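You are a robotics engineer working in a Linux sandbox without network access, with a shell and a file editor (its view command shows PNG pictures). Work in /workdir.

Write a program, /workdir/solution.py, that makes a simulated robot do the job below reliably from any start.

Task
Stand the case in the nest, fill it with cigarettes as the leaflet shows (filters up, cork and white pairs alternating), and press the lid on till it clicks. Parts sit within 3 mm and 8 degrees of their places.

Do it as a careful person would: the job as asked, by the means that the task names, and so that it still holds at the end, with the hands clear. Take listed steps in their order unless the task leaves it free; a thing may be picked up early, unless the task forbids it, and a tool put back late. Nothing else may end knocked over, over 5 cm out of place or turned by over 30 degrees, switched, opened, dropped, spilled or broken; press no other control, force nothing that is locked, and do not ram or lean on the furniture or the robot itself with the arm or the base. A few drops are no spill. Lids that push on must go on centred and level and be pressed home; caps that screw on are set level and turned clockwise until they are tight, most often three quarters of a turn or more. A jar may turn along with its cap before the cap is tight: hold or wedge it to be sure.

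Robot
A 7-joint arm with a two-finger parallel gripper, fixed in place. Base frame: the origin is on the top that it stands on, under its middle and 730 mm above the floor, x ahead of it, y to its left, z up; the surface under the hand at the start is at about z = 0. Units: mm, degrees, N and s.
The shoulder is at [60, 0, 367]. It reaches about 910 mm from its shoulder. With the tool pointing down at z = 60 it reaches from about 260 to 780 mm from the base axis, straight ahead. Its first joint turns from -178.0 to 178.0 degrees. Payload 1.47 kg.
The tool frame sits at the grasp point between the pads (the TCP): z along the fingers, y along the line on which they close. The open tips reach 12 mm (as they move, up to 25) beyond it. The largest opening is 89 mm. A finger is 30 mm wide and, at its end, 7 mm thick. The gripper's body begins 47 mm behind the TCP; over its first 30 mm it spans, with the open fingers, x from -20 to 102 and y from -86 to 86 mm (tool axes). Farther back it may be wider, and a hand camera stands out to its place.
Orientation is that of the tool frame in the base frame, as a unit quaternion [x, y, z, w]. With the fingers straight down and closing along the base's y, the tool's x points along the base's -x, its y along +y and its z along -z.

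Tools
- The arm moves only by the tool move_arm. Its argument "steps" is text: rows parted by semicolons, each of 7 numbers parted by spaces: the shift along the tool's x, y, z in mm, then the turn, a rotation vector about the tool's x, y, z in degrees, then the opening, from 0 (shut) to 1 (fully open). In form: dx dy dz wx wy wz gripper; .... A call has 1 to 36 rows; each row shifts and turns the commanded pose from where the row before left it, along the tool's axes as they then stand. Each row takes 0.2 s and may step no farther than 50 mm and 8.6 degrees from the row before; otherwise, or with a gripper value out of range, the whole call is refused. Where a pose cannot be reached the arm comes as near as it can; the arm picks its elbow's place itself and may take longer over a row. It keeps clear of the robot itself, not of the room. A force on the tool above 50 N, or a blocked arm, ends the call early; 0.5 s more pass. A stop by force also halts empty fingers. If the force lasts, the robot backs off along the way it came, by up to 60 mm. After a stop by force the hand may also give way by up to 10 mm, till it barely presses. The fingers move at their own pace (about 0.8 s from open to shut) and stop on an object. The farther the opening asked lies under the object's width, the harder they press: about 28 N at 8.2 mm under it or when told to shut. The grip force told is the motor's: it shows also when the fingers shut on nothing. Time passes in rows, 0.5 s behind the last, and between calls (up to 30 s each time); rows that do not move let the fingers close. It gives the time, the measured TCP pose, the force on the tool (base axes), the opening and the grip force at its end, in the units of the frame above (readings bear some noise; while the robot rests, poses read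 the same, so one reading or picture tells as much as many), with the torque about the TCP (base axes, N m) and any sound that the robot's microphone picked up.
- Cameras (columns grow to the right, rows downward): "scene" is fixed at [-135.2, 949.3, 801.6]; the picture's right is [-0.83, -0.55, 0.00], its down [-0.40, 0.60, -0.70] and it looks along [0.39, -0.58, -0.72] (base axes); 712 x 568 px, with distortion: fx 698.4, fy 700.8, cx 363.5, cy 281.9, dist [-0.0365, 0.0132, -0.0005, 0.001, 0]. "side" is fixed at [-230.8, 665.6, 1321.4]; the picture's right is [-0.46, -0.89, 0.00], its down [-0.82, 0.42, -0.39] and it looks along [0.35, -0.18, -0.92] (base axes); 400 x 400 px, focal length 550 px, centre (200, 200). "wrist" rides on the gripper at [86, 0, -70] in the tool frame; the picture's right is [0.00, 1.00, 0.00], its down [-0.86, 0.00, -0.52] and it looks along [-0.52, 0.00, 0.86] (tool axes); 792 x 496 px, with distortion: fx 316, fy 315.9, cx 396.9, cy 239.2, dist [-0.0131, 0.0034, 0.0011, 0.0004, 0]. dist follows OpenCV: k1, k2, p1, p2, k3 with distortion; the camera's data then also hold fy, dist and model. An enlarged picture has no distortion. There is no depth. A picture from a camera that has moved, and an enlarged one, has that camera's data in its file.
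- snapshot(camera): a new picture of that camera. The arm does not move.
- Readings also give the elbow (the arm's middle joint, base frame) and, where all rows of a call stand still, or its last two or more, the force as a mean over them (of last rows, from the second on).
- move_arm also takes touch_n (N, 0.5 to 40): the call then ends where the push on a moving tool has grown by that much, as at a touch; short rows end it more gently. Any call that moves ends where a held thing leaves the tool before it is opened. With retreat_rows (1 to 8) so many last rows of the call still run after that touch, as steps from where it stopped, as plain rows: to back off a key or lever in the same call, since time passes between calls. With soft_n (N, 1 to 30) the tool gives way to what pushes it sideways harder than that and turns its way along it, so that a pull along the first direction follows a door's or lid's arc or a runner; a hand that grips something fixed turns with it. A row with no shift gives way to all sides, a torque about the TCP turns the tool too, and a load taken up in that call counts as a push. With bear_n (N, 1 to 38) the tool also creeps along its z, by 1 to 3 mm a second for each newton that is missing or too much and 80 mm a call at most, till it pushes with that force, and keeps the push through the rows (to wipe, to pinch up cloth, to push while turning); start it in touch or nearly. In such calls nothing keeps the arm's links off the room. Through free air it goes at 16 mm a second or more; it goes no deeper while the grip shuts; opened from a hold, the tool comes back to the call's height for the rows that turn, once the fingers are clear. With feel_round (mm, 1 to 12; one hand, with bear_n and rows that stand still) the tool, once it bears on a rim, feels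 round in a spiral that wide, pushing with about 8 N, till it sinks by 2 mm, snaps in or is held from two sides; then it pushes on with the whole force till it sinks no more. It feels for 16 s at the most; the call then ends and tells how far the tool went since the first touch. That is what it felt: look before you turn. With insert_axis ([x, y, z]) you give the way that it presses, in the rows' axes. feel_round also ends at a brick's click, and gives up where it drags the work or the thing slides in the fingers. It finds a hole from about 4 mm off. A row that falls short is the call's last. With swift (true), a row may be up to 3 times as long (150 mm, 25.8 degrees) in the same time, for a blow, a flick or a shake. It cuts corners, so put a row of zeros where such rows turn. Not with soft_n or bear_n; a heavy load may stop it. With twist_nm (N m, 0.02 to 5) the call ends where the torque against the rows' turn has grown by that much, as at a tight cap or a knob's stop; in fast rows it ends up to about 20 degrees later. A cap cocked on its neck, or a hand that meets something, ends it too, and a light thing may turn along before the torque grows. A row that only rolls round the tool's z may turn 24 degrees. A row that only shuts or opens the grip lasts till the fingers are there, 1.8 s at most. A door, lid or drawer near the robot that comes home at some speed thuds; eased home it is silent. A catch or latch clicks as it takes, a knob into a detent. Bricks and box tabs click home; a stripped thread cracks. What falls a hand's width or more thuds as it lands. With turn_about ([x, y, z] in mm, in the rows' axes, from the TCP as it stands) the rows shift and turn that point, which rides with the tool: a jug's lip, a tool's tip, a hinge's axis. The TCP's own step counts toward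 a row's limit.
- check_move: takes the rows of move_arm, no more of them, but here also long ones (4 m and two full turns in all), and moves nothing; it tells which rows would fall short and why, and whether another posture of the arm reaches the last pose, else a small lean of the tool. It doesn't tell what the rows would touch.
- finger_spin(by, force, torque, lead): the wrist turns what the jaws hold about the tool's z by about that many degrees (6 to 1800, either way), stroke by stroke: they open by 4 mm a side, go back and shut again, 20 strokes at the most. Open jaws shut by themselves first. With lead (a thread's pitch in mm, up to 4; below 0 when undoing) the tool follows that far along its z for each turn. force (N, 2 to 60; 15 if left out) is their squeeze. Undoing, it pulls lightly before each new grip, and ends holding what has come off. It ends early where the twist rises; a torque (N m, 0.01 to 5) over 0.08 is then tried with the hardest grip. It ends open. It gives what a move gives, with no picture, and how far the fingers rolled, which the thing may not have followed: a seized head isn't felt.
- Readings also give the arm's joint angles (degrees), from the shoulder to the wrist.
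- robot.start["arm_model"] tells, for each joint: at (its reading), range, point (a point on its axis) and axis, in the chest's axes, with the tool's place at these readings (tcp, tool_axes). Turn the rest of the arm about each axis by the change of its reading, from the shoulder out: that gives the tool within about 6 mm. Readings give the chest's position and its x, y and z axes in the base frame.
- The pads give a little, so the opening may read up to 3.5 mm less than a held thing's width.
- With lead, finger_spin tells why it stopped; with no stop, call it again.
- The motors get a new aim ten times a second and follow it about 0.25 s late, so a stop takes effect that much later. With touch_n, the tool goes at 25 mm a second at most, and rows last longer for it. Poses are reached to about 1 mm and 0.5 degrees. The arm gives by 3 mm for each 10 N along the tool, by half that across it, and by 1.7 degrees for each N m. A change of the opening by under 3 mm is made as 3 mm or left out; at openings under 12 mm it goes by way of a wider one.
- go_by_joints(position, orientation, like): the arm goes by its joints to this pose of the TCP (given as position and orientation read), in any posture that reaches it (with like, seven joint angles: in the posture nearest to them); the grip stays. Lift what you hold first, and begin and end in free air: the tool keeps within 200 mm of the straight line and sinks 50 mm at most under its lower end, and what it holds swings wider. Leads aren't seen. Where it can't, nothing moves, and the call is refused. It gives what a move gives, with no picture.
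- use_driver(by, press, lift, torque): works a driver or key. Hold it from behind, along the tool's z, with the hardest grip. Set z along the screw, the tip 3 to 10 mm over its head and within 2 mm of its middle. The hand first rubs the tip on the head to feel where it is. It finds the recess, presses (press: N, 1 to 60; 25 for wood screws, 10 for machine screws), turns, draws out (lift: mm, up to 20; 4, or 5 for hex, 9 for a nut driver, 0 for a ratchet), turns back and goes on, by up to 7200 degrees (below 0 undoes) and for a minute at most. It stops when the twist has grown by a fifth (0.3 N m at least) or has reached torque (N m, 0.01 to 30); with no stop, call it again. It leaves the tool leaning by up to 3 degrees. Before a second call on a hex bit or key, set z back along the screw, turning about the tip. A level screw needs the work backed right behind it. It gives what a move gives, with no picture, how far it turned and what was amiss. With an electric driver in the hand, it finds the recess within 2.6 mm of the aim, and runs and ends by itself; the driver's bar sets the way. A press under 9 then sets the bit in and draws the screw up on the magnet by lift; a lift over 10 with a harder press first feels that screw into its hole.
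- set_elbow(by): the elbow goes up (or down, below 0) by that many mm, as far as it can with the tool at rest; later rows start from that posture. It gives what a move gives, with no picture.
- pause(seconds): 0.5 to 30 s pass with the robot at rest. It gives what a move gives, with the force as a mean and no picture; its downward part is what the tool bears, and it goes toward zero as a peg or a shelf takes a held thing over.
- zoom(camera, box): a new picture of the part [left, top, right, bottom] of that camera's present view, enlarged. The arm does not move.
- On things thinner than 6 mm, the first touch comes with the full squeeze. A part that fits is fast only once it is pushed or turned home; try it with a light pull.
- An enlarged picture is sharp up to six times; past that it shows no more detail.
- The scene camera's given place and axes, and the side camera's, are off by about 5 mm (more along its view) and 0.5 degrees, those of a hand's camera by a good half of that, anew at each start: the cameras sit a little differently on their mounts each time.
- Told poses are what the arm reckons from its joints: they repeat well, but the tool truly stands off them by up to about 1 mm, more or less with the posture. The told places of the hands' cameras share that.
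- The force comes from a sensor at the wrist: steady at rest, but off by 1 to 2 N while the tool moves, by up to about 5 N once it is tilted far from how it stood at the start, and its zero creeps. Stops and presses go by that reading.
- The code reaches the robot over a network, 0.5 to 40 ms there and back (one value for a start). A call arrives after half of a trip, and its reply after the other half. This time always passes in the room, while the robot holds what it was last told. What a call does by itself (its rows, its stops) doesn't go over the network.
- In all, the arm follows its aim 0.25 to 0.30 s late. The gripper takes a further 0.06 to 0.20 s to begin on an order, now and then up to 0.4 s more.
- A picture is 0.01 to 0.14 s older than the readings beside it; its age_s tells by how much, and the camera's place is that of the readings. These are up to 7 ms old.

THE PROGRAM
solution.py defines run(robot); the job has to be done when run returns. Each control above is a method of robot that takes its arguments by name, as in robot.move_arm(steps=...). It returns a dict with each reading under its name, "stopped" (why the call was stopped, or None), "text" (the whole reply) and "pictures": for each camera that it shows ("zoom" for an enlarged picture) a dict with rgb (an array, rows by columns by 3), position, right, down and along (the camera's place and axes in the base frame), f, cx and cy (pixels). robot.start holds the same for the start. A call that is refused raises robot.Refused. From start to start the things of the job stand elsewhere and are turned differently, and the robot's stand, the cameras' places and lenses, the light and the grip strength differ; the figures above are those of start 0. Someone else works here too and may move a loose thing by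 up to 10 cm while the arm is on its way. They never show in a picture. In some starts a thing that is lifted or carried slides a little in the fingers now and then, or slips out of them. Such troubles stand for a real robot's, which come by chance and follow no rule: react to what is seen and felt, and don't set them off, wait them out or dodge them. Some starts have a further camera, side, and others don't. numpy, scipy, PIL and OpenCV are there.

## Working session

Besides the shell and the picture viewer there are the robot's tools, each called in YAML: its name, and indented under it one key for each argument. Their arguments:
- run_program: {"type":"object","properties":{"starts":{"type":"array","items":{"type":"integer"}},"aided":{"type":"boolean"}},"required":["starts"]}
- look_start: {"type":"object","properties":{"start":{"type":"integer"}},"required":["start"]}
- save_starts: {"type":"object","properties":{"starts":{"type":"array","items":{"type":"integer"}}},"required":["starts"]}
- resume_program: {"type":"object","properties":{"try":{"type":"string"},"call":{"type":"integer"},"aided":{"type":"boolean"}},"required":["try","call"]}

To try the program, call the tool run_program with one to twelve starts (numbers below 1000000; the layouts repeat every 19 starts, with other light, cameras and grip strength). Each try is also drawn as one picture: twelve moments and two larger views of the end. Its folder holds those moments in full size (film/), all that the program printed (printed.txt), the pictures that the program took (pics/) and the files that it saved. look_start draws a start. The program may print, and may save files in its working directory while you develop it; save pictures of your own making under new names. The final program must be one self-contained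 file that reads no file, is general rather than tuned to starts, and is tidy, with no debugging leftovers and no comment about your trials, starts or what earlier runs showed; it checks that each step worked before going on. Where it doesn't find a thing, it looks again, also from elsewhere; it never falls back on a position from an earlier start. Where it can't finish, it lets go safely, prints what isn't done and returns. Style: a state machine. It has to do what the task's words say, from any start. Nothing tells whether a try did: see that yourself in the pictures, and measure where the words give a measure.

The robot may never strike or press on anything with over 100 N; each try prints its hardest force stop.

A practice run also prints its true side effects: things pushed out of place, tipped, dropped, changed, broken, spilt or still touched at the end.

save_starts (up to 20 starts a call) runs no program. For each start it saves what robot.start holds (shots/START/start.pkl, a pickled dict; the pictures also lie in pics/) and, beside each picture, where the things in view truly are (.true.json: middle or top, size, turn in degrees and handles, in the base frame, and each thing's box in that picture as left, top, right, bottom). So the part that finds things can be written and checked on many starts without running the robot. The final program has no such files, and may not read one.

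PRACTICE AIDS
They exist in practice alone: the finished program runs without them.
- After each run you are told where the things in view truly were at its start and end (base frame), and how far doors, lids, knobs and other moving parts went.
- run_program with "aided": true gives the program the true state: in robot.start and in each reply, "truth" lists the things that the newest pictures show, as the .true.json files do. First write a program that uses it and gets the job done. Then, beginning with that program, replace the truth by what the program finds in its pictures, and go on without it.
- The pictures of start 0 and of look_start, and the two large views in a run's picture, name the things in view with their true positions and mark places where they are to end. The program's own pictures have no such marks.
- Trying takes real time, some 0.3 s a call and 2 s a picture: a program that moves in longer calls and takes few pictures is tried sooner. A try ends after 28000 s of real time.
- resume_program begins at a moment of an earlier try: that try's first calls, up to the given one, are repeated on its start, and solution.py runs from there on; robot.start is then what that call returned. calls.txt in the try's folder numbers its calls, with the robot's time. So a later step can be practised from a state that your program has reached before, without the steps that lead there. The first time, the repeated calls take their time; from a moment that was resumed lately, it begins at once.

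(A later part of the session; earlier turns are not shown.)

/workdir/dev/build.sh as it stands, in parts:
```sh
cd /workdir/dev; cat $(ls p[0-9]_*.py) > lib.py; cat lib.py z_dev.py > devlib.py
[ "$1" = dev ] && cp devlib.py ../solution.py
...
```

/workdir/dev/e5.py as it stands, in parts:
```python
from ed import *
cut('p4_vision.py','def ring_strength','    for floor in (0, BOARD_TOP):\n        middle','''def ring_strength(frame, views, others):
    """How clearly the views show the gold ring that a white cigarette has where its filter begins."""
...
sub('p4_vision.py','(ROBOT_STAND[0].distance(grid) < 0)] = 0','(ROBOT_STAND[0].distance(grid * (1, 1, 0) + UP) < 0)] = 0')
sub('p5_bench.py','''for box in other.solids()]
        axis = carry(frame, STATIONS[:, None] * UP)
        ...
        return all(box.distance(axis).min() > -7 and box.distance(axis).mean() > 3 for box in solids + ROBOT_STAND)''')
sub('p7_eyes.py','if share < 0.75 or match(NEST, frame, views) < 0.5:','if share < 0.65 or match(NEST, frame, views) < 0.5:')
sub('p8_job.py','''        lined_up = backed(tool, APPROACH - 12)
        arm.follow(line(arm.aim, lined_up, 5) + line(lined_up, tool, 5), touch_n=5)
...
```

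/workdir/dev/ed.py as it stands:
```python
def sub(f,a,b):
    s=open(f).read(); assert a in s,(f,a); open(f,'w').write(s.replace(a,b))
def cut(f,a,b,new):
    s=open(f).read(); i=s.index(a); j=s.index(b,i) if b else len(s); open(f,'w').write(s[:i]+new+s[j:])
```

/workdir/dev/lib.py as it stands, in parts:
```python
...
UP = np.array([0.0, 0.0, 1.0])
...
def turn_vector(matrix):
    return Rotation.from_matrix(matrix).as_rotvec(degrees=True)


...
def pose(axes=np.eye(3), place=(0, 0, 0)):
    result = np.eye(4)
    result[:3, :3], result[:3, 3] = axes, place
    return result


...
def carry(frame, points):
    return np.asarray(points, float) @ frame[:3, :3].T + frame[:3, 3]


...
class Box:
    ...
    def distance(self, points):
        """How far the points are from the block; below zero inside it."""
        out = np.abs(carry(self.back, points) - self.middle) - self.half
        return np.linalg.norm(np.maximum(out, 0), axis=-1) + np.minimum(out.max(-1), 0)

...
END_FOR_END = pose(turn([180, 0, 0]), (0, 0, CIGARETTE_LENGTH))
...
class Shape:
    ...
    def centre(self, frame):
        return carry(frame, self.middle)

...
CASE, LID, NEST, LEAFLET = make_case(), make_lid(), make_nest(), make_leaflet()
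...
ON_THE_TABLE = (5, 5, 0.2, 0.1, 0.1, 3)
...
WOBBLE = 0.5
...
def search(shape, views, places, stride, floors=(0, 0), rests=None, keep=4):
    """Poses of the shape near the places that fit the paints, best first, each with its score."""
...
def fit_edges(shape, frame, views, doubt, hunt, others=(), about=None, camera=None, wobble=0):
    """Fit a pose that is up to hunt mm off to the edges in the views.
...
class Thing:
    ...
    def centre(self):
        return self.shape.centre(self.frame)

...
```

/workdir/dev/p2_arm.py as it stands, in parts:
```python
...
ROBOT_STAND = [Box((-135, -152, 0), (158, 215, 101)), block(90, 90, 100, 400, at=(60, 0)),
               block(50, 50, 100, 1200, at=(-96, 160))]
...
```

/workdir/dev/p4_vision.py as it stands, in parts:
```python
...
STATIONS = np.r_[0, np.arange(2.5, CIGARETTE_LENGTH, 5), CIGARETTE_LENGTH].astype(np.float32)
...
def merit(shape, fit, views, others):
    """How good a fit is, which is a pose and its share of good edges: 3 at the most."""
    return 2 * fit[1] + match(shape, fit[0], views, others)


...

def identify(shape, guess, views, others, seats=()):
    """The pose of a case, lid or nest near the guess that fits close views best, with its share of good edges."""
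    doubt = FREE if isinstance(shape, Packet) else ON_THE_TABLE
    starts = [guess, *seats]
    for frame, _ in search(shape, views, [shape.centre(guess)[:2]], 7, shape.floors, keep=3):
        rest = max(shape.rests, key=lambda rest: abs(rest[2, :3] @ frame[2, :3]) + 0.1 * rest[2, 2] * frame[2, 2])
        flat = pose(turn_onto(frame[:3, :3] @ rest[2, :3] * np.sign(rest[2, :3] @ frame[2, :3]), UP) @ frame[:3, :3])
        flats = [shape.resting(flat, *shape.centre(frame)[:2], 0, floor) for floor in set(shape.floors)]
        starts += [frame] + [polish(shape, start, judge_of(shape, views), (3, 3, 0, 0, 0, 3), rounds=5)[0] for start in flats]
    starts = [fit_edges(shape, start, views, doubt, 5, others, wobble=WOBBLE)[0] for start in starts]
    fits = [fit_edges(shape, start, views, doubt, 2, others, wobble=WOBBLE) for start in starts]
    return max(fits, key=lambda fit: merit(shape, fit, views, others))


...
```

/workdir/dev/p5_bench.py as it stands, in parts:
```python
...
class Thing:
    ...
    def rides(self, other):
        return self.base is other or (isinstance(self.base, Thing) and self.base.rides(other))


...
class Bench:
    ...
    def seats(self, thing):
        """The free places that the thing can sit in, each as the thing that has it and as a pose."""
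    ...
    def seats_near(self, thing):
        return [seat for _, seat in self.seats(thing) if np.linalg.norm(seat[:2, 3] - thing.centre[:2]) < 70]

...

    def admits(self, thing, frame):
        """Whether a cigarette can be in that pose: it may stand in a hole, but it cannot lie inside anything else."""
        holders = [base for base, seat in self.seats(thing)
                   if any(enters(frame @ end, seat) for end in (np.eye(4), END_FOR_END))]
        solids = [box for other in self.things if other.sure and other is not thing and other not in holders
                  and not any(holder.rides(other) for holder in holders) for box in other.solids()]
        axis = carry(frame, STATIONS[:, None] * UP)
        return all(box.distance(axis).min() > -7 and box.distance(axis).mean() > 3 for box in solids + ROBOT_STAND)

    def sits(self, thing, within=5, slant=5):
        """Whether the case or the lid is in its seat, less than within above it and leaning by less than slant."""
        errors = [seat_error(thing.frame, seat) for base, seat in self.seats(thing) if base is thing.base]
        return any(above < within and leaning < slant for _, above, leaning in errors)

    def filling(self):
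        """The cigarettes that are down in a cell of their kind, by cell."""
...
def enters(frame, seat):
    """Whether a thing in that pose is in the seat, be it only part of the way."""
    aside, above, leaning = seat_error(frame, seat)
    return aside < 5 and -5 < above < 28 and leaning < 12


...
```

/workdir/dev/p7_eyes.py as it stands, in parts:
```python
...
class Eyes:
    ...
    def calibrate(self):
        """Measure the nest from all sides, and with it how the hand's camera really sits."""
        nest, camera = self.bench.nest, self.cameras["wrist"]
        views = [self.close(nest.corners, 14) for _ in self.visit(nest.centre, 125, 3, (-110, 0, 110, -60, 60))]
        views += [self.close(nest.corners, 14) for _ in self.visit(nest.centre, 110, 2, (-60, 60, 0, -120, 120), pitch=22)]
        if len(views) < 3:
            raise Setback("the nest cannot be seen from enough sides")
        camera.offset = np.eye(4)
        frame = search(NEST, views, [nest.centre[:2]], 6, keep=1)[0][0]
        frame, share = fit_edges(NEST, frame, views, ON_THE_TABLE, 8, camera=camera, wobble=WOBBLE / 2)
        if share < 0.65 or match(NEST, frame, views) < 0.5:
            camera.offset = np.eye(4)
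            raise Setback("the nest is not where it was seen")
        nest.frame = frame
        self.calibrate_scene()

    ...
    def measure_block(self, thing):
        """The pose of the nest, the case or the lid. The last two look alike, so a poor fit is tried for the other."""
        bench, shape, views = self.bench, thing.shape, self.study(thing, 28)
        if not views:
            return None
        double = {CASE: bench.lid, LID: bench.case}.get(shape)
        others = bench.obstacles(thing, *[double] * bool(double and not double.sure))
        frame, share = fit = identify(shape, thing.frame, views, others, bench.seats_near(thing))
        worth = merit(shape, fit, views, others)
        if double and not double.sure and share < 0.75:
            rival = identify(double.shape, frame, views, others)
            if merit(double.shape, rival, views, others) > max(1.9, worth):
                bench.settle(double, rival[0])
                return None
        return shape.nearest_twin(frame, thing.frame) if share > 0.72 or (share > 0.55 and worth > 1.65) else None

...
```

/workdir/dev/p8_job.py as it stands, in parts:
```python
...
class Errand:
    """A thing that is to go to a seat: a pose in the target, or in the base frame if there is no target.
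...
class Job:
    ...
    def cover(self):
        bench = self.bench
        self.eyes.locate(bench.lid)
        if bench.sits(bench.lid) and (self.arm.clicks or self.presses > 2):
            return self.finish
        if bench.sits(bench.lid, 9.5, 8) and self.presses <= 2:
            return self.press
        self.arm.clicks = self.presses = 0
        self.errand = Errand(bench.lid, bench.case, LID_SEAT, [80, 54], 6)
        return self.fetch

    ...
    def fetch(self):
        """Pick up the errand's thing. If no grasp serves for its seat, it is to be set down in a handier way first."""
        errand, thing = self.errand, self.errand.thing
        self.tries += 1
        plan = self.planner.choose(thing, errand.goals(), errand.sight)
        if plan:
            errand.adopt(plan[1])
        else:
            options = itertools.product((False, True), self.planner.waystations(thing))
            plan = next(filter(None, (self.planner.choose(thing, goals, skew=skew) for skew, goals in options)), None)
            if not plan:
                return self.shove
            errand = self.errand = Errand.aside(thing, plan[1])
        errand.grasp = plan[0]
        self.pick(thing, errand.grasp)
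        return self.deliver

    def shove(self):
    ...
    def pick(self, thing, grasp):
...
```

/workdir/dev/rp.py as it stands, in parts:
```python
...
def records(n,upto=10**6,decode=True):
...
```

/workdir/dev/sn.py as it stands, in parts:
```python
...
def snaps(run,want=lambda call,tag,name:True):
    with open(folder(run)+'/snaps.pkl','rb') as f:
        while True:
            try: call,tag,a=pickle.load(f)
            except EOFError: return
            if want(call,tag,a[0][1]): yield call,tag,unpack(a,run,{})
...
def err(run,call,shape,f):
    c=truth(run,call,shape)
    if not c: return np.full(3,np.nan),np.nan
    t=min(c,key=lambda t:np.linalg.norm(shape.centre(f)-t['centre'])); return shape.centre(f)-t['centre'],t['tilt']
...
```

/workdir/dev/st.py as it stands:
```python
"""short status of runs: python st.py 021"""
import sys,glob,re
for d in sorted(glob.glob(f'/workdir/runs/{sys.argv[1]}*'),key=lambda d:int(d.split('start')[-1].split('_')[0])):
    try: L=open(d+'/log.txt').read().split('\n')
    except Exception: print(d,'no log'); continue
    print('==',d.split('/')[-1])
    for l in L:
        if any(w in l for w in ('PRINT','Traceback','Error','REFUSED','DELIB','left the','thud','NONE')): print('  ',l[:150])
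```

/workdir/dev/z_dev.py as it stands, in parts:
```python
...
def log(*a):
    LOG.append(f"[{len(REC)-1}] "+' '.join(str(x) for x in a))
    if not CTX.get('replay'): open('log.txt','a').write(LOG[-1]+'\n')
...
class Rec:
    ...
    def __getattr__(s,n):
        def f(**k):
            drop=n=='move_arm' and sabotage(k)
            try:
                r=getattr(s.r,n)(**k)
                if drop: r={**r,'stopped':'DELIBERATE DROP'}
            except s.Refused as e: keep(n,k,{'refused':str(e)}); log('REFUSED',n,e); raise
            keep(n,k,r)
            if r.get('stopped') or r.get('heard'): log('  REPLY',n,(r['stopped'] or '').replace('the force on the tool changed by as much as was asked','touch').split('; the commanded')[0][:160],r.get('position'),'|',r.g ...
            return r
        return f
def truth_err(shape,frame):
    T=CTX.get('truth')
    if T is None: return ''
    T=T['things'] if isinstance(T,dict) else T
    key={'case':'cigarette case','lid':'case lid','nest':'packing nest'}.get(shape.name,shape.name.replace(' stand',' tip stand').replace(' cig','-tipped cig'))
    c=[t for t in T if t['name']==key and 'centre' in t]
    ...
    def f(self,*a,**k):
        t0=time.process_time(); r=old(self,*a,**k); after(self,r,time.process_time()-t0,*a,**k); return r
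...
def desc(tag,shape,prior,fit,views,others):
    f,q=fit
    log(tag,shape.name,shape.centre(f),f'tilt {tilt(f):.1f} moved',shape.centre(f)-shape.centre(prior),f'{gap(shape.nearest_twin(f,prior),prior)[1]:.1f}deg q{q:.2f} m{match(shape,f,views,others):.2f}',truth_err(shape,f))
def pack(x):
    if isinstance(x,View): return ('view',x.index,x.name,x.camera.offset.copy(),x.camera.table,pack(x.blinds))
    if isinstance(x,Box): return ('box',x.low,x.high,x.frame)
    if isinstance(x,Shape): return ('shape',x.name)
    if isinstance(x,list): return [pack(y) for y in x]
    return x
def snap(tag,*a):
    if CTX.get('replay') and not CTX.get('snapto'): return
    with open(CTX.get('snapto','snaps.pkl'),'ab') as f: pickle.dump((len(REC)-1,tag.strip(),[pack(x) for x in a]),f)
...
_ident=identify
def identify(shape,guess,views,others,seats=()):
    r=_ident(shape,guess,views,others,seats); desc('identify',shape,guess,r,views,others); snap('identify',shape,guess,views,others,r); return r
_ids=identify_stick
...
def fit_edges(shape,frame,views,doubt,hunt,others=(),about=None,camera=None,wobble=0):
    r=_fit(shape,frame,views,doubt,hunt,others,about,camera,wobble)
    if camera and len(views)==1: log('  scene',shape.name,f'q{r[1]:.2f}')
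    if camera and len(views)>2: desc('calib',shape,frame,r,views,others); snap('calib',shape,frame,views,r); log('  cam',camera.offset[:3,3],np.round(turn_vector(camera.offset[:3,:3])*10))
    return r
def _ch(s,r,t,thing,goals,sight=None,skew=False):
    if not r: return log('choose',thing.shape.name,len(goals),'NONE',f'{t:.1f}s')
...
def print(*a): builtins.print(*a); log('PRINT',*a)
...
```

```bash
cd /workdir/dev; python chk.py 023; grep -n "" ../runs/023_start69/log.txt | tail -40 | cut -c1-190; head -24 ../runs/023_start66/log.txt | cut -c1-170
```

```text
023_start62 cwcwccwcwc lid 98.0 0 {}
023_start63 cwcwccwcwc lid 98.0 0 {}
023_start64 cwcwccwcwc lid 98.0 0 {}
023_start65 cwcwccwcwc lid 98.0 0 {}
023_start66 cwcwccwcwc lid 98.0 0 {}
023_start67 cwcwccwcwc lid 98.0 0 {}
023_start68 cwcwccwcwc lid 99.0 0 {}
023_start69 cwcwccwcwc lid 98.0 0 {}
193:[342]   held(2) white cigarette [ 467.  -278.2  145.2] tilt 0.3 moved [ 0.2 -0.3  0.5] 0.1deg q0.88 m0.53 err [-0.  -1.2  2.2] tilt 0
194:[344] lowered white cigarette [ 466.2 -279.1   43.6] [ 0.2 -0.7  0.3]
195:[347] incell white cigarette [ 466.2 -278.2   69.5] tilt 0.2 moved [-0.6  0.4  0.8] 0.2deg q0.97 m1.00 err [ 0.2 -0.2  1.5] tilt 0
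196:[351] identify lid [ 309.5 -316.6   25.5] tilt 77.7 moved [0.  0.2 0.1] 0.2deg q0.96 m0.98 err [-0.5 -0.6  1.5] tilt 78
197:[351] choose lid 2 w72/88 skew 0 lean 40/38 head 78/-30 to [ 467.7 -264.6   74.7] 2.6s
198:[353] confirm lid [ 309.6 -315.8   25.1] tilt 77.9 moved [ 0.1  0.8 -0.4] 0.3deg q0.95 m0.89 err [-0.4  0.2  1.1] tilt 78
199:[356] grip True 69.7
200:[357]   REPLY move_arm DELIBERATE DROP [314.0, -304.3, 90.6] | None [-0.8, -0.5, 1.2] 63.2
201:[358] PRINT fetch: the thing slipped out of the fingers
202:[363] identify lid [ 308.3 -315.2   23.3] tilt 78.6 moved [-1.   0.9 -0.6] 2.2deg q0.76 m0.99 err [-0.7 -0.2 -0.7] tilt 77
203:[363] choose lid 2 w72/88 skew 0 lean 41/38 head 80/-30 to [ 467.7 -264.6   74.7] 2.3s
204:[365] confirm lid [ 309.1 -315.2   24.8] tilt 77.1 moved [ 0.8 -0.1  1.5] 1.5deg q0.82 m0.85 err [ 0.1 -0.2  0.8] tilt 77
205:[368] grip True 69.2
206:[373]   scene case q0.87
207:[373]   held(2) lid [ 468.1 -265.3  178.6] tilt 0.8 moved [ 0.6 -0.9 -0.4] 0.8deg q0.46 m0.80 err [ 0.1 -0.3 -0.4] tilt 0
208:[377]   scene case q0.90
209:[377]   held(2) lid [ 466.9 -265.3  151.9] tilt 0.6 moved [-0.9 -0.6 -0.9] 0.5deg q0.59 m0.81 err [-1.1 -1.3 -1.1] tilt 1
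210:[379]   REPLY move_arm stopped in row 18: touch [446.5, -250.8, 126.5] | None [1.5, -2.5, -1.4] 70.7
211:[381]   REPLY move_arm stopped in row 2: it sank and bears again, or is held from two sides [444.5, -249.8, 120.2] | None [0.9, -2.1, 0.7] 70.7
212:[382] felt 1.4598551647977018
213:[382] lowered lid [ 467.6 -264.9   76.9] [ 0.7 -1.6 -0.4]
214:[387] untwist [-34.1   7.4  -0.1 125.9   0.1  46.7 -30.7]
215:[389] identify lid [ 468.1 -263.9  104.1] tilt 3.6 moved [1.2 0.8 3.2] 2.1deg q0.83 m0.85 err [0.1 0.1 1.1] tilt 3
216:[392]   REPLY move_arm stopped in row 9: touch [467.0, -263.4, 151.4] | None [-0.4, -1.2, 0.9] 0.0
217:[395]   REPLY move_arm  [471.5, -265.9, 146.3] | snap [-4.0, 1.1, 24.0] 0.0
218:[401] identify lid [ 455.4 -265.5   23.2] tilt 4.9 moved [-12.7  -1.6 -80.9] 6.9deg q0.73 m0.95 err [-13.6  -1.5 -74.8] tilt 0
219:[401] choose lid 2 NONE 5.2s
220:[401] choose lid 36 NONE 5.4s
221:[401] choose lid 36 NONE 1.3s
222:[401] choose lid 36 NONE 7.5s
223:[401] choose lid 36 NONE 1.9s
224:[401] PRINT shove: the lid cannot be taken
225:[406] identify lid [ 469.  -264.2   99.4] tilt 0.5 moved [13.6  1.3 76.2] 4.9deg q0.84 m0.93 err [ 0.  -0.2  1.4] tilt 0
226:[409]   REPLY move_arm stopped in row 9: touch [469.2, -264.4, 146.4] | None [-0.2, -0.7, 0.7] 0.0
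227:[420] identify lid [ 468.8 -264.5  100.8] tilt 1.6 moved [-0.3 -0.3  1.4] 1.1deg q0.72 m0.95 err [ 0.8 -0.5  2.8] tilt 0
228:[423]   REPLY move_arm stopped in row 9: touch [468.6, -264.3, 146.6] | None [-0.1, -0.7, 1.0] 0.0
229:[434] identify lid [ 468.6 -263.7   99.1] tilt 1.7 moved [-0.2  0.7 -1.7] 0.8deg q0.70 m0.92 err [0.6 0.3 1.1] tilt 0
230:[437]   REPLY move_arm stopped in row 9: touch [468.6, -263.2, 146.5] | None [-0.2, -1.1, 1.0] 0.0
231:[448] identify lid [ 468.  -263.9   99. ] tilt 1.3 moved [-0.5 -0.2 -0.1] 1.0deg q0.71 m1.00 err [0.  0.1 1. ] tilt 0
232:[449] PRINT Not done: the lid has not clicked home
[6] untwist [-10.  -20.9   0.  136.5  -0.2  36.4   0.5]
[17] suggest nest [513. 101.  18.] [-68. 445.  18.] 5.3s err [-3.6  1.7  0. ] tilt 0
[17] suggest case [239. -12.  42.] [367.  45.  37.] 7.2s err [-2.2  3.5 -0.8] tilt 12
[17] suggest lid [363.  46.  26.] [ 231. -279.   26.] [ 200. -292.   25.] [ 292. -295.   25.] 5.9s err [-1.8  0.2 -2.8] tilt 90
[22] untwist [ 12.7  13.8  -0.2 134.    0.   32.2   0.2]
[28] calib nest [516.2  98.5  18. ] tilt 0.0 moved [0.4 3.9 0. ] 0.2deg q0.55 m0.98 err [-0.8 -0.5  0. ] tilt 0
[28]   cam [ 0.  -5.1 -4.1] [0. 1. 0.]
[28] PRINT calibrate: the nest is not where it was seen
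[45] suggest nest [514. 100.  18.] [523. 125.  18.] 5.5s err [-3.3  0.8 -0. ] tilt 0
[45] suggest case [239. -15.  42.] [363.  46.  38.] [ 204. -287.   30.] [ 251. -301.   26.] 7.3s err [-1.9  1.  -1. ] tilt 12
[45] suggest lid [361.  47.  27.] [ 239. -252.   32.] [ 209. -283.   24.] [ 292. -302.   25.] 5.6s err [-3.8  1.3 -2.2] tilt 90
[50] untwist [ 14.1  14.7  -0.2 133.    0.1  32.5  38.1]
[56] calib nest [513.7  99.4  18. ] tilt 0.0 moved [ 0.4 -0.8 -0. ] 0.1deg q0.42 m0.94 err [-3.3  0.4 -0. ] tilt 0
[56]   cam [ 0.2 -3.2 -2.8] [-1.  1. -1.]
[56] PRINT calibrate: the nest is not where it was seen
[73] suggest nest [514. 100.  18.] [520. 127.  18.] [991. -77.  18.] 5.2s err [-3.5  1.5 -0. ] tilt 0
[73] suggest case [240. -16.  43.] [366.  45.  37.] 6.7s err [-0.5  0.1 -0.3] tilt 12
[73] suggest lid [362.  46.  28.] [ 199. -297.   26.] [ 292. -296.   27.] [193. 657.  27.] 5.4s err [-3.2  0.5 -1.4] tilt 90
[78] untwist [ 12.1  13.8  -0.1 134.3   0.2  31.7  -9.1]
[84] calib nest [516.8  98.8  18. ] tilt 0.0 moved [ 5.2 -1.2 -0. ] 0.2deg q0.98 m0.98 err [-0.2 -0.2 -0. ] tilt 0
[84]   cam [ 0.4 -5.6 -7.1] [-2. -1.  1.]
[85]   scene nest q0.92
[89] idstand cork stand [664.2 292.2  23. ] tilt 0.0 moved [2.6 1.3 0. ] 0.0deg q0.00 m0.88 err [-0.8  2.2  0. ] tilt 0
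[92] untwist [-11.6 -28.6  -0.2 145.   -0.1  63.6   9.2]
```

```bash
cd /workdir/dev; grep -h "calib nest" -A1 ../runs/02[0-3]*/log.txt | grep -v "^--" | paste - - | sed -E 's/.*(q[0-9.]+) (m[0-9.]+) err (\[[^]]*\]).*cam (.*)/\1 \2 \3 \4/' | sort | head -40; cat t_cal.py | head -30
```

```text
q0.42 m0.94 [-3.3  0.4 -0. ] [ 0.2 -3.2 -2.8] [-1.  1. -1.]
q0.55 m0.98 [-0.8 -0.5  0. ] [ 0.  -5.1 -4.1] [0. 1. 0.]
q0.72 m0.98 [ 0.4 -0.6 -0.1] [ 1.   1.  -2.7] [-4.  1. -1.]
q0.83 m0.94 [ 1.  -0.6  0. ] [ 0.2 -0.9 -4.9] [ 1.  2. -0.]
q0.87 m0.97 [ 0.6 -1.  -0.1] [ 1.7  1.1 -3.1] [-3.  0.  1.]
q0.93 m0.98 [-0.7 -0.4  0. ] [ 0.9  1.6 -9.3] [ 4. -0.  1.]
q0.93 m0.99 [-0.5 -0.4 -0.1] [ 2.  -1.2  1. ] [-3. -0. -0.]
q0.97 m0.97 [ 0.3 -0.4  0.1] [-0.8 -0.9  5.7] [2. 2. 1.]
q0.97 m0.98 [ 0.6 -0.7 -0. ] [-2.5  0.4 -1.4] [-0. -0. -2.]
q0.97 m0.98 [-0.   0.1  0. ] [ 1.3 -0.3 -3.9] [ 1. -0.  1.]
q0.97 m0.99 [ 0.7 -0.6  0. ] [-1.9  0.4  1.1] [-1.  0. -0.]
q0.97 m0.99 [0.3 0.  0. ] [ 1.6  2.5 -1.9] [-2. -1.  0.]
q0.98 m0.94 [-0.6 -0.  -0. ] [-2.8 -2.3 -2.7] [ 0.  2. -0.]
q0.98 m0.98 [-0.1  0.7  0. ] [0.  2.5 1. ] [-0.  1. -1.]
q0.98 m0.98 [-0.2 -0.2 -0. ] [ 0.4 -5.6 -7.1] [-2. -1.  1.]
q0.98 m0.98 [-0.6 -1.   0. ] [-1.4  0.8 -6.2] [-2. -2. -1.]
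q0.98 m0.98 [-0.8 -0.7  0.1] [-0.4  0.3 -7.6] [1. 1. 1.]
q0.98 m0.99 [-0.4  1.1  0.1] [-0.6  3.2  0.6] [-1.  0.  0.]
q0.99 m0.97 [-0.9 -1.1  0.1] [-2.   1.7  0.5] [ 1.  3. -1.]
q0.99 m0.98 [-0.4 -0.3  0.1] [-0.1 -1.5  3.6] [ 1. -1. -1.]
q0.99 m0.99 [-0.3  1.1  0. ] [-0.6  1.6 -1.2] [-1.  2. -0.]
q1.00 m0.96 [ 0.9 -1.2  0. ] [-1.7  0.2 -0.6] [ 1.  2. -1.]
q1.00 m0.96 [-1.2 -0.1  0.1] [-1.4  3.4 -2.4] [4. 1. 1.]
q1.00 m0.97 [ 0.1  0.7 -0. ] [ 1.5 -0.  -0.4] [-0. -2.  2.]
q1.00 m0.98 [ 0.1 -0.4  0.1] [ 0.1 -0.4 -2.5] [1. 3. 2.]
q1.00 m0.98 [ 0.8 -0.7  0.1] [ 1.9  0.3 -2.4] [-1.  0.  2.]
q1.00 m0.98 [-0.3 -0.4 -0. ] [-0.2  2.9 -3.6] [-3.  0.  1.]
q1.00 m0.98 [-0.6 -0.8 -0. ] [ 1.6  1.3 -2.1] [ 0. -1.  1.]
q1.00 m0.98 [-0.9  1.3  0. ] [ 1.6  0.8 -4.3] [2. 2. 3.]
q1.00 m0.98 [0.5 0.2 0. ] [-2.6  1.7  0.8] [-0. -1.  0.]
q1.00 m0.99 [ 0.3 -0.2 -0.1] [ 0.3 -1.1  1.7] [-0. -0.  2.]
q1.00 m0.99 [ 1.1  0.5 -0. ] [-3.3 -1.4 -5.6] [-2. -1.  1.]
q1.00 m0.99 [-0.6  0.  -0. ] [-0.2 -0.2  1.1] [-2.  0. -0.]
q1.00 m0.99 [-0.9  0.2 -0. ] [ 0.8 -0.9 -4.6] [ 2.  0. -1.]
q1.00 m0.99 [-1.4 -0.2  0. ] [ 0.1 -0.6 -5.7] [-1.  3. -0.]
from t_util import *
import pickle,time
d=pickle.load(open('/workdir/runs/004_start0/data.pkl','rb'))
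print([x.get('tag') for x in d])
W=Camera(); V={}
W.table=table_colour([x['pic'] for x in d if 'pic' in x and x['tag'].startswith('nest')]); print(W.table)
for x in d:
    if 'pic' not in x: continue
    tool=pose(x['R'],x['p']); v=View(x['pic'],W,[b.at(tool) for b in finger_boxes(x['w'])]); v.tool=tool; V.setdefault(x['tag'].split('_')[0].rstrip('0123456789-'),[]).append(v)
print({k:len(v) for k,v in V.items()})
def show(n,f,q): print(n,np.round(SH[n].centre(f),2),round(bearing(f[:3,0]),2),round(tilt(f),2),'q %.2f'%q)
SH=dict(nest=NEST,case=CASE,lid=LID)
F=dict(nest=flat_pose(264,480,0,27),case=flat_pose(237,216,11,-38),lid=LID.resting(LID.rests[1],380,94,-85))
ims=[]
for n in('nest','case','lid'):
    W.offset=np.eye(4); t0=time.time()
    if n=='lid': F[n]=search(LID,V[n],[(380,94)],3,(0,0),[LID.rests[1]])[0][0]
    f,q=fit_edges(SH[n],F[n],V[n],(5,5,.3,.3,.3,3) if n!='lid' else (5,.3,5,.3,3,.3),(5,4,3)+FITTING,camera=W); show(n,f,q); print('  cam',W.offset[:3,3],turn_vector(W.offset[:3,:3]),round(time.time()-t0,1)); F[n]=f
    ims+=[draw(v,[(SH[n],f)]) for v in V[n][:2]]
mont(ims,2,792)
```

```bash
cd /workdir/dev; cat > t_cal2.py <<'E'
import glob,time
from sn import *
def calibrate_camera(views, place):
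    camera, fits = views[0].camera, []
    for depth in (0, -6, 6):
        camera.offset = pose(place=(0, 0, depth))
        frame = search(NEST, views, [place], 6, keep=1)[0][0]
        for hunt in (8, 4):
            frame, share = fit_edges(NEST, frame, views, ON_THE_TABLE, hunt, camera=camera, wobble=WOBBLE / 2)
            fits.append((share, frame, camera.offset))
    return fits
for d in sorted(glob.glob('/workdir/runs/02[0-3]_*')):
    run=d.split('/')[-1]
    for call,tag,a in snaps(run,lambda c,t,n:t=='calib'):
        shape,frame,views,r=a
        if r[1]>0.975: continue
        t0=time.time(); fits=calibrate_camera(views,NEST.centre(frame)[:2]); b=max(fits,key=lambda f:f[0])
        print(run,call,f'{r[1]:.2f}',np.round([f[0] for f in fits],2).tolist(),err(run,call,NEST,b[1])[0],b[2][:3,3],f'{time.time()-t0:.1f}s',flush=True)
E
python t_cal2.py
```

```text
020_start42 27 0.97 [0.97, 0.97, 0.97, 0.97, 0.97, 0.97] [ 0.7 -0.6  0. ] [-1.9  0.4  1.1] 3.2s
020_start44 27 0.83 [0.83, 0.83, 0.83, 0.83, 0.36, 0.45] [ 1.  -0.5  0. ] [ 0.1 -0.8 -4.9] 2.9s
021_start47 28 0.93 [0.93, 1.0, 0.93, 1.0, 0.39, 0.39] [-0.8 -0.4  0.1] [ 0.4  2.  -9.3] 2.9s
021_start48 28 0.93 [0.94, 0.93, 0.93, 0.93, 0.93, 0.93] [-0.5 -0.4 -0.1] [ 2.1 -1.3  1. ] 2.9s
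021_start53 26 0.97 [0.96, 0.97, 0.97, 0.97, 0.96, 0.97] [0.3 0.  0. ] [ 1.6  2.6 -1.9] 2.9s
022_start54 28 0.72 [0.73, 0.81, 0.81, 0.81, 0.72, 0.78] [ 0.6 -0.3 -0. ] [ 0.5  0.5 -3.1] 3.0s
022_start54 57 0.87 [0.87, 0.87, 0.87, 0.87, 0.88, 0.87] [ 0.6 -0.9 -0.1] [ 1.8  0.9 -2.9] 3.0s
022_start56 27 0.97 [0.97, 0.97, 0.33, 0.39, 0.97, 0.97] [ 0.3 -0.4  0.1] [-0.8 -0.9  5.7] 3.0s
023_start64 27 0.97 [0.97, 0.97, 0.97, 0.97, 0.97, 0.97] [ 0.6 -0.7 -0. ] [-2.5  0.4 -1.4] 3.0s
023_start66 28 0.55 [0.55, 0.99, 0.99, 0.99, 0.33, 0.35] [-0.1 -0.2  0. ] [-0.1 -5.7 -7.2] 2.8s
023_start66 56 0.42 [0.42, 0.97, 0.97, 0.97, 0.34, 0.39] [-0.4 -0.1  0. ] [ 0.1 -5.7 -7.1] 3.0s
023_start69 28 0.97 [0.97, 0.97, 0.97, 0.97, 0.97, 0.97] [-0.   0.1  0. ] [ 1.3 -0.3 -3.9] 3.1s
```

```bash
cd /workdir/dev; cat > e6.py <<'E'
from ed import *
sub('p4_vision.py','''def identify(shape, guess, views, others, seats=()):
    """The pose of a case, lid or nest near the guess that fits close views best, with its share of good edges."""''',
'''def fit_camera(shape, place, views):
    """Fit a thing that stands on the table and the offset of the views' camera together. Gives the pose and its share."""
    camera, fits = views[0].camera, []
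    for depth in (0, -6, 6):
        camera.offset = pose(place=(0, 0, depth))
        frame = search(shape, views, [place], 6, keep=1)[0][0]
        for hunt in (8, 4):
            frame, share = fit_edges(shape, frame, views, ON_THE_TABLE, hunt, camera=camera, wobble=WOBBLE / 2)
        fits.append((frame, share, camera.offset))
    frame, share, camera.offset = max(fits, key=lambda fit: fit[1])
    return frame, share


def identify(shape, guess, views, others, admits, seats=()):
    """The pose of a case, lid or nest near the guess that fits close views best, with its share of good edges.

    admits tells whether a pose is possible at all."""''')
sub('p4_vision.py','''    fits = [fit_edges(shape, start, views, doubt, 2, others, wobble=WOBBLE) for start in starts]
    return max(fits, key=lambda fit: merit(shape, fit, views, others))''','''    fits = [fit_edges(shape, start, views, doubt, 2, others, wobble=WOBBLE) for start in starts]
    return max(((frame, share * admits(frame)) for frame, share in fits), key=lambda fit: merit(shape, fit, views, others))''')
sub('p7_eyes.py','''        camera.offset = np.eye(4)
        frame = search(NEST, views, [nest.centre[:2]], 6, keep=1)[0][0]
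        frame, share = fit_edges(NEST, frame, views, ON_THE_TABLE, 8, camera=camera, wobble=WOBBLE / 2)
''','''        frame, share = fit_camera(NEST, nest.centre[:2], views)
''')
sub('p7_eyes.py','''        frame, share = fit = identify(shape, thing.frame, views, others, bench.seats_near(thing))
''','''        admits = functools.partial(bench.admits, thing)
        frame, share = fit = identify(shape, thing.frame, views, others, admits, bench.seats_near(thing))
''')
sub('p7_eyes.py','rival = identify(double.shape, frame, views, others)','rival = identify(double.shape, frame, views, others, functools.partial(bench.admits, double))')
cut('p5_bench.py','    def admits','    def sits','''    def admits(self, thing, frame):
        """Whether the thing can be in that pose: it may stand in a seat, but it cannot lie inside anything else."""
        holders = [base for base, seat in self.seats(thing)
                   if any(enters(frame @ end, seat) for end in (np.eye(4), END_FOR_END))]
        nested = self.pack(thing) + [other for other, holder in itertools.product(self.things, holders)
                                     if other is holder or holder.rides(other)]
        others = [other for other in self.things if other.sure and other not in nested]
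        if isinstance(thing.shape, Cigarette):
            axis = carry(frame, STATIONS[:, None] * UP)
            depths = [-box.distance(axis) for other in others for box in other.solids()]
            return all(depth.max() < 7 and depth.mean() < -3 for depth in depths) and ROBOT_STAND[0].distance(axis).min() > -7
        solids = [box for other in others if other not in self.cigarettes for box in other.solids()]
        return all(box.distance(thing.shape.centre(frame)) > 6 for box in solids)

''')
sub('p8_job.py','''        self.arm.clicks = self.presses = 0
        self.errand = Errand(bench.lid''','''        self.errand = Errand(bench.lid''')
sub('p8_job.py','''        self.pick(thing, errand.grasp)
        return self.deliver''','''        self.pick(thing, errand.grasp)
        self.arm.clicks = self.presses = 0
        return self.deliver''')
sub('z_dev.py','''def identify(shape,guess,views,others,seats=()):
    r=_ident(shape,guess,views,others,seats)''','''def identify(shape,guess,views,others,admits,seats=()):
    r=_ident(shape,guess,views,others,admits,seats)''')
sub('z_dev.py','''    if camera and len(views)>2: desc('calib',shape,frame,r,views,others); snap('calib',shape,frame,views,r); log('  cam',camera.offset[:3,3],np.round(turn_vector(camera.offset[:3,:3])*10))
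    return r
''','''    return r
_fc=fit_camera
def fit_camera(shape,place,views):
    r=_fc(shape,place,views); camera=views[0].camera
    desc('calib',shape,r[0],r,views,()); snap('calib',shape,r[0],views,r); log('  cam',camera.offset[:3,3],np.round(turn_vector(camera.offset[:3,:3])*10))
    return r
''')
E
python e6.py; sh build.sh; python st.py 023 | cut -c1-140; grep -n "" ../runs/023_start63/log.txt | tail -42 | cut -c1-170
```

```text
== 023_start62
   [114]   REPLY move_arm DELIBERATE DROP [625.8, 373.4, 141.9] | None [0.3, -0.4, -0.5] 5.7
   [115] PRINT fetch: the thing slipped out of the fingers
   [276] choose lid 2 NONE 2.1s
   [276] choose lid 36 NONE 1.3s
   [301]   REPLY move_arm DELIBERATE DROP [443.4, -137.8, 239.6] | thud [0.6, -0.2, -0.2] 63.2
   [302] PRINT deliver: the thing slipped out of the fingers
   [316] choose lid 2 NONE 0.0s
   [316] choose lid 36 NONE 0.0s
   [371] PRINT Done: the case is filled and shut.
== 023_start63
   [76]   REPLY move_arm DELIBERATE DROP [534.4, 80.4, 239.5] | thud [-0.4, 0.0, 0.3] 4.8
   [77] PRINT deliver: the thing slipped out of the fingers
   [263]   REPLY move_arm DELIBERATE DROP [374.9, -165.0, 60.4] | None [-0.7, 0.2, 0.3] 71.2
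   [264] PRINT fetch: the lid does not come free
   [269] PRINT deliver: the lid cannot be made out in the fingers
   [274] PRINT deliver: the lid cannot be made out in the fingers
   [325] PRINT Done: the case is filled and shut.
== 023_start64
   [46] choose case 2 NONE 2.7s
   [46] choose case 36 NONE 2.4s
   [46] choose case 36 NONE 1.4s
   [74]   REPLY move_arm DELIBERATE DROP [269.0, 352.5, 124.8] | None [-0.2, 0.3, 0.1] 63.2
   [75] PRINT deliver: the thing slipped out of the fingers
   [106]   REPLY move_arm DELIBERATE DROP [304.0, 504.5, 167.7] | None [-0.2, 0.3, -0.2] 5.6
   [107] PRINT fetch: the thing slipped out of the fingers
   [348] PRINT Done: the case is filled and shut.
== 023_start65
   [45] choose case 2 NONE 0.5s
   [45] choose case 36 NONE 0.3s
   [51]   REPLY move_arm DELIBERATE DROP [475.9, -103.8, 62.0] | None [0.2, -0.5, 0.7] 64.0
   [52] PRINT fetch: the thing slipped out of the fingers
   [57] choose case 2 NONE 0.2s
   [57] choose case 36 NONE 0.3s
   [76] choose case 2 NONE 0.6s
   [312] choose lid 2 NONE 1.5s
   [319]   REPLY move_arm DELIBERATE DROP [433.3, 181.5, 239.6] | None [-0.4, 0.8, -0.5] 64.0
   [320] PRINT deliver: the thing slipped out of the fingers
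   [334] choose lid 2 NONE 2.3s
   [334] choose lid 36 NONE 3.4s
   [392] PRINT Done: the case is filled and shut.
== 023_start66
   [28] PRINT calibrate: the nest is not where it was seen
   [56] PRINT calibrate: the nest is not where it was seen
   [190]   REPLY move_arm DELIBERATE DROP [688.5, 258.7, 155.2] | None [0.3, 0.5, 0.0] 5.4
   [191] PRINT fetch: the thing slipped out of the fingers
   [368] PRINT Done: the case is filled and shut.
== 023_start67
   [52]   REPLY move_arm DELIBERATE DROP [431.6, -17.1, 80.0] | None [0.9, 0.1, 2.0] 65.2
   [53] PRINT fetch: the case does not come free
   [215]   REPLY move_arm DELIBERATE DROP [330.1, -20.7, 259.5] | thud [0.1, 0.4, -0.2] 5.6
   [216] PRINT deliver: the thing slipped out of the fingers
   [221] choose white cigarette 24 NONE 0.1s
   [221] choose white cigarette 96 NONE 0.1s
   [307]   REPLY move_arm DELIBERATE DROP [323.3, 157.6, 86.7] | None [0.6, 1.5, -1.1] 63.2
   [308] PRINT fetch: the thing slipped out of the fingers
   [347] PRINT Done: the case is filled and shut.
== 023_start68
   [250]   REPLY move_arm DELIBERATE DROP [403.5, 45.8, 289.5] | thud [0.0, -0.1, 0.1] 5.5
   [251] PRINT deliver: the thing slipped out of the fingers
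   [285]   REPLY move_arm DELIBERATE DROP [400.1, -85.4, 83.9] | None [-1.2, -0.7, -0.6] 63.2
   [286] PRINT fetch: the thing slipped out of the fingers
   [326] PRINT Done: the case is filled and shut.
== 023_start69
   [52]   REPLY move_arm DELIBERATE DROP [158.0, -370.3, 61.8] | None [3.0, -2.3, -1.4] 62.9
   [53] PRINT fetch: the thing slipped out of the fingers
   [127] PRINT fetch: the fingers missed the cork cigarette
   [139]   REPLY move_arm DELIBERATE DROP [623.0, -222.8, 289.8] | thud [0.8, 0.0, -0.3] 5.7
   [140] PRINT deliver: the thing slipped out of the fingers
   [154] choose cork cigarette 24 NONE 0.6s
   [154] choose cork cigarette 36 NONE 0.6s
   [357]   REPLY move_arm DELIBERATE DROP [314.0, -304.3, 90.6] | None [-0.8, -0.5, 1.2] 63.2
   [358] PRINT fetch: the thing slipped out of the fingers
   [401] choose lid 2 NONE 5.2s
   [401] choose lid 36 NONE 5.4s
   [401] choose lid 36 NONE 1.3s
   [401] choose lid 36 NONE 7.5s
   [401] choose lid 36 NONE 1.9s
   [401] PRINT shove: the lid cannot be taken
   [449] PRINT Not done: the lid has not clicked home
131:[250] lowered white cigarette [566.9 103.   44. ] [-0.8 -0.6 -0.3]
132:[253] incell white cigarette [566.6 103.   68.8] tilt 0.2 moved [-0.1 -0.6 -0.1] 0.2deg q0.96 m0.65 err [-0.4 -0.   0.8] tilt 0
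133:[257] identify lid [ 368.2 -163.    25.7] tilt 97.3 moved [ 0.  -0.6  0.1] 0.4deg q0.91 m1.01 err [-0.8 -0.   1.7] tilt 98
134:[257] choose lid 2 w72/88 skew 0 lean 31/68 head -10/-35 to [554.3  96.9  74.9] 0.8s
135:[259] confirm lid [ 369.3 -162.9   25.3] tilt 97.8 moved [ 1.1  0.1 -0.4] 0.8deg q0.94 m1.02 err [0.3 0.1 1.3] tilt 98
136:[262] grip True 70.7
137:[263]   REPLY move_arm DELIBERATE DROP [374.9, -165.0, 60.4] | None [-0.7, 0.2, 0.3] 71.2
138:[264] PRINT fetch: the lid does not come free
139:[268]   target case [553.3  97.4  50.9] tilt 0.0 moved [-1.   0.5 -0. ] 0.3deg q0.78 m0.72 err [-1.7  0.4  0.9] tilt 0
140:[269]   scene case q0.89
141:[269]   held(2) lid [571.2  84.1 182.8] tilt 3.4 moved [ 17.7 -13.    4.6] 3.7deg q0.24 m0.53 err [-3.8  1.1  1.8] tilt 3
142:[269]   heldfree lid [569.5  77.1 169.8] tilt 10.7 moved [ 15.9 -20.   -8.4] 11.0deg q0.20 m0.40 err [ -5.5  -5.9 -11.2] tilt 3
143:[269] PRINT deliver: the lid cannot be made out in the fingers
144:[273]   target case [553.2  97.3  50.9] tilt 0.0 moved [-0.1 -0.1  0. ] 0.0deg q0.80 m0.75 err [-1.8  0.3  0.9] tilt 0
145:[274]   scene case q0.87
146:[274]   held(2) lid [570.7  84.4 183.6] tilt 3.9 moved [ 17.5 -13.    4.8] 4.1deg q0.24 m0.57 err [-3.3  1.4  1.6] tilt 3
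147:[274]   heldfree lid [573.5 104.1 202.7] tilt 9.7 moved [20.3  6.7 23.9] 10.4deg q0.31 m0.47 err [-0.5 21.1 20.7] tilt 3
148:[274] PRINT deliver: the lid cannot be made out in the fingers
149:[278]   held(1) lid [ 486.2 -264.5   53.4] tilt 3.5 moved [26.1 15.  -9.9] 3.6deg q0.44 m0.85 err [  4.2   1.5 -12.6] tilt 3
150:[278]   heldfree lid [ 490.6 -262.9   36. ] tilt 2.4 moved [ 30.6  16.6 -27.3] 2.4deg q0.36 m0.76 err [  8.6   3.1 -30. ] tilt 3
151:[280] lowered lid [ 460.3 -279.6   -0.6] [-0.4 -0.5 -0.6]
152:[283] untwist [ -81.5   50.2   14.8  116.    68.4   60.7 -160. ]
153:[287] identify lid [ 481.8 -267.2   25. ] tilt 0.2 moved [21.4 12.5  1.5] 1.1deg q0.97 m0.81 err [-0.2 -0.2  1. ] tilt 0
154:[287] choose lid 2 w72/88 skew 0 lean 0/0 head -149/-35 to [553.2  97.3  74.9] 0.5s
155:[289] confirm lid [ 480.8 -267.8   25.3] tilt 0.1 moved [-1.  -0.6  0.3] 0.3deg q0.95 m1.00 err [-1.2 -0.8  1.3] tilt 0
156:[292] grip True 70.7
157:[296]   target case [554.3  97.   50.6] tilt 0.0 moved [ 1.1 -0.4 -0.4] 0.2deg q0.73 m0.44 err [-0.7 -0.   0.6] tilt 0
158:[297]   scene case q0.85
159:[297]   held(2) lid [552.   96.9 178.9] tilt 0.5 moved [-1.7  0.3 -0.7] 0.5deg q0.78 m0.79 err [-1.  -0.1  0.9] tilt 0
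160:[299]   target case [554.3  97.2  50.6] tilt 0.0 moved [-0.   0.2  0. ] 0.1deg q0.82 m0.53 err [-0.7  0.2  0.6] tilt 0
161:[300]   scene case q0.86
162:[300]   held(2) lid [554.5  97.  179.1] tilt 0.2 moved [-0.1  0.1  0.2] 0.1deg q0.75 m0.78 err [-0.5 -1.   1.1] tilt 0
163:[303]   target case [554.5  97.2  50.7] tilt 0.0 moved [0.2 0.  0.1] 0.0deg q0.89 m0.50 err [-0.5  0.2  0.7] tilt 0
164:[304]   scene case q0.94
165:[304]   held(2) lid [554.2  97.4 151.9] tilt 0.2 moved [-0.1 -0.1  0.1] 0.1deg q0.85 m0.76 err [-0.8 -0.6  0.9] tilt 0
166:[306]   REPLY move_arm stopped in row 17: touch [556.4, 97.2, 117.9] | None [-0.2, -0.5, 0.5] 72.4
167:[307] lowered lid [554.4  97.7  75.8] [-0.3 -0.6  0.5]
168:[313] identify lid [554.7  97.6 100. ] tilt 0.2 moved [ 0.3 -0.   0.2] 0.4deg q0.88 m0.98 err [-0.3 -0.4  1. ] tilt 0
169:[316]   REPLY move_arm stopped in row 9: touch [555.6, 97.5, 147.6] | None [-0.7, -0.2, 1.1] 0.0
170:[318]   REPLY move_arm  [557.8, 96.8, 146.4] | snap [-5.6, -1.9, 18.2] 0.0
171:[324] identify lid [555.6  98.   99.2] tilt 0.6 moved [ 0.9  0.4 -0.8] 0.5deg q0.88 m0.97 err [ 0.6 -0.   1.2] tilt 0
172:[325] PRINT Done: the case is filled and shut.
```

```bash
cd /workdir/dev; grep -H "not where" ../runs/*/printed.txt | sed 's/..\/runs\///' | cut -c1-120 | sort | uniq -c | tail -30; ls ../runs/023_start63; cat > mv.py <<'E'
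"""jumps of things in the truth that the robot did not cause: python mv.py 02"""
import sys,glob,numpy as np
from rp import records
for d in sorted(glob.glob(f'/workdir/runs/{sys.argv[1]}*')):
    run=d.split('/')[-1]
    try: R=records(run,decode=False)
    except Exception: continue
    last={}; out=[]
    for k,(n,_,r) in enumerate(R):
        t=r.get('truth')
        if t is None: continue
        for x in (t['things'] if isinstance(t,dict) else t):
            if 'centre' not in x or 'tipped' in x['name']: continue
            c=np.array(x['centre']); p=last.get(x['name'])
            if p and np.linalg.norm(c-p[1])>8:
                near=min(np.linalg.norm(np.array(q['position'])-p[1]) for _,_,q in R[p[0]:k+1] if 'position' in q)
                if near>60: out.append((x['name'],p[0],k,p[1].tolist(),c.tolist()))
            last[x['name']]=(k,c)
    if out: print(run,out[:3])
E
python mv.py 02; python mv.py 01
```

```text
      1 012_start0/printed.txt:fill: the cork cigarette is not where it was seen
      2 013_start0/printed.txt:fill: the cork cigarette is not where it was seen
      1 015_start0/printed.txt:fill: the cork cigarette is not where it was seen
      1 015_start0/printed.txt:fill: the white cigarette is not where it was seen
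      1 015_start1/printed.txt:calibrate: the nest is not where it was seen
      1 015_start3/printed.txt:fill: the white cigarette is not where it was seen
      1 015_start5/printed.txt:fill: the cork cigarette is not where it was seen
      3 015_start6/printed.txt:fill: the cork cigarette is not where it was seen
      1 016_start26/printed.txt:deliver: the case is not where it was seen
      1 016_start27/printed.txt:deliver: the nest is not where it was seen
      4 016_start29/printed.txt:deliver: the case is not where it was seen
      2 020_start41/printed.txt:fetch: the cork cigarette is not where it was seen
      1 021_start48/printed.txt:deliver: the case is not where it was seen
      1 022_start54/printed.txt:calibrate: the nest is not where it was seen
      2 023_start66/printed.txt:calibrate: the nest is not where it was seen
calls.txt
film
film.png
log.txt
pics
printed.txt
rec.pkl
snaps.pkl
solution.py
021_start46 [('case lid', 301, 302, [419.0, 325.0, 24.0], [439.0, 312.0, 24.0])]
021_start48 [('case lid', 269, 270, [513.0, 149.0, 174.0], [513.0, 149.0, 234.0]), ('case lid', 278, 279, [542.0, 138.0, 246.0], [541.0, 106.0, 346.0]), ('case lid', 280, 281, [541.0, 106.0, 346.0], [558.0, 178.0, 346.0])]
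023_start63 [('case lid', 269, 270, [575.0, 83.0, 181.0], [575.0, 83.0, 241.0]), ('case lid', 274, 275, [574.0, 83.0, 182.0], [575.0, 82.0, 242.0])]
023_start67 [('cigarette case', 58, 59, [520.0, 146.0, 82.0], [522.0, 145.0, 107.0])]
016_start22 [('case leaflet', 1, 4, [10.0, 442.0, 133.0], [204.0, 474.0, 95.0])]
016_start24 [('case lid', 309, 310, [508.0, 164.0, 177.0], [507.0, 164.0, 237.0]), ('case lid', 314, 315, [507.0, 164.0, 178.0], [506.0, 164.0, 238.0]), ('case lid', 319, 320, [507.0, 164.0, 178.0], [507.0, 164.0, 238.0])]
016_start26 [('cigarette case', 291, 292, [269.0, 353.0, 50.0], [270.0, 353.0, 94.0]), ('cigarette case', 294, 295, [269.0, 352.0, 94.0], [269.0, 351.0, 154.0]), ('case lid', 294, 295, [269.0, 352.0, 152.0], [269.0, 352.0, 212.0])]
016_start27 [('cigarette case', 73, 74, [483.0, 139.0, 107.0], [483.0, 139.0, 167.0]), ('cigarette case', 78, 79, [499.0, 127.0, 189.0], [556.0, 150.0, 359.0]), ('cigarette case', 80, 81, [556.0, 150.0, 359.0], [473.0, 212.0, 358.0])]
016_start29 [('case lid', 296, 297, [522.0, 146.0, 177.0], [522.0, 146.0, 237.0]), ('case lid', 305, 306, [532.0, 124.0, 247.0], [576.0, 159.0, 347.0]), ('case lid', 307, 308, [576.0, 159.0, 347.0], [509.0, 202.0, 347.0])]
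```

```bash
cd /workdir/dev; grep "^\[\(29[0-9]\|30[0-9]\|31[0-9]\)\]" ../runs/021_start46/log.txt | cut -c1-170; sed -n 298,305p ../runs/021_start46/calls.txt | cut -c1-140
```

```text
[291] grip True 70.9
[295]   held(1) lid [402.9 333.4  57.6] tilt 13.1 moved [-6.8  3.5 -6.5] 13.2deg q0.82 m0.89 err [-6.1  2.4 -5.4] tilt 0
[297]   held(1) lid [409.9 330.   64.2] tilt 0.1 moved [0.3 0.  0.3] 0.3deg q0.96 m0.89 err [-4.1  2.  -6.8] tilt 13
[299] lowered lid [409.4 330.4  -1.2] [-0.5 -1.   1. ]
[302] untwist [  13.    55.9    9.2   85.4   32.3   79.8 -147.6]
[306] identify lid [439.2 311.3  25.3] tilt 0.4 moved [ 29.7 -19.1   2.4] 34.4deg q0.96 m0.93 err [ 0.2 -0.7  1.3] tilt 0
[306] choose lid 2 w72/88 skew 0 lean 0/0 head 116/27 to [482.8 138.1  75.6] 0.5s
[308] confirm lid [439.1 311.7  25.2] tilt 0.4 moved [-0.1  0.4 -0. ] 0.1deg q0.97 m0.96 err [ 0.1 -0.3  1.2] tilt 0
[310] grip True 70.9
[314]   target case [482.9 138.2  51.6] tilt 0.0 moved [ 0.1  0.1 -0. ] 0.0deg q0.81 m0.47 err [-0.1 -0.8  1.6] tilt 0
[315]   scene case q0.88
[315]   held(2) lid [482.9 138.1 179.4] tilt 0.2 moved [ 0.3 -0.8  0.3] 0.4deg q0.75 m0.83 err [ 0.9 -0.9  1.4] tilt 0
[318]   target case [482.7 138.2  51.3] tilt 0.0 moved [-0.2 -0.  -0.3] 0.0deg q0.91 m0.53 err [-0.3 -0.8  1.3] tilt 0
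[319]   scene case q0.91
[319]   held(2) lid [482.5 138.4 153.3] tilt 0.2 moved [ 0.1 -0.3  0.3] 0.2deg q0.75 m0.84 err [ 0.5 -0.6  1.3] tilt 0
298 524.5 s move_arm
299 527.8 s move_arm
300 529.0 s move_arm
301 530.1 s move_arm
302 534.6 s go_by_joints
303 538.2 s move_arm
304 538.2 s zoom
305 541.6 s move_arm
```

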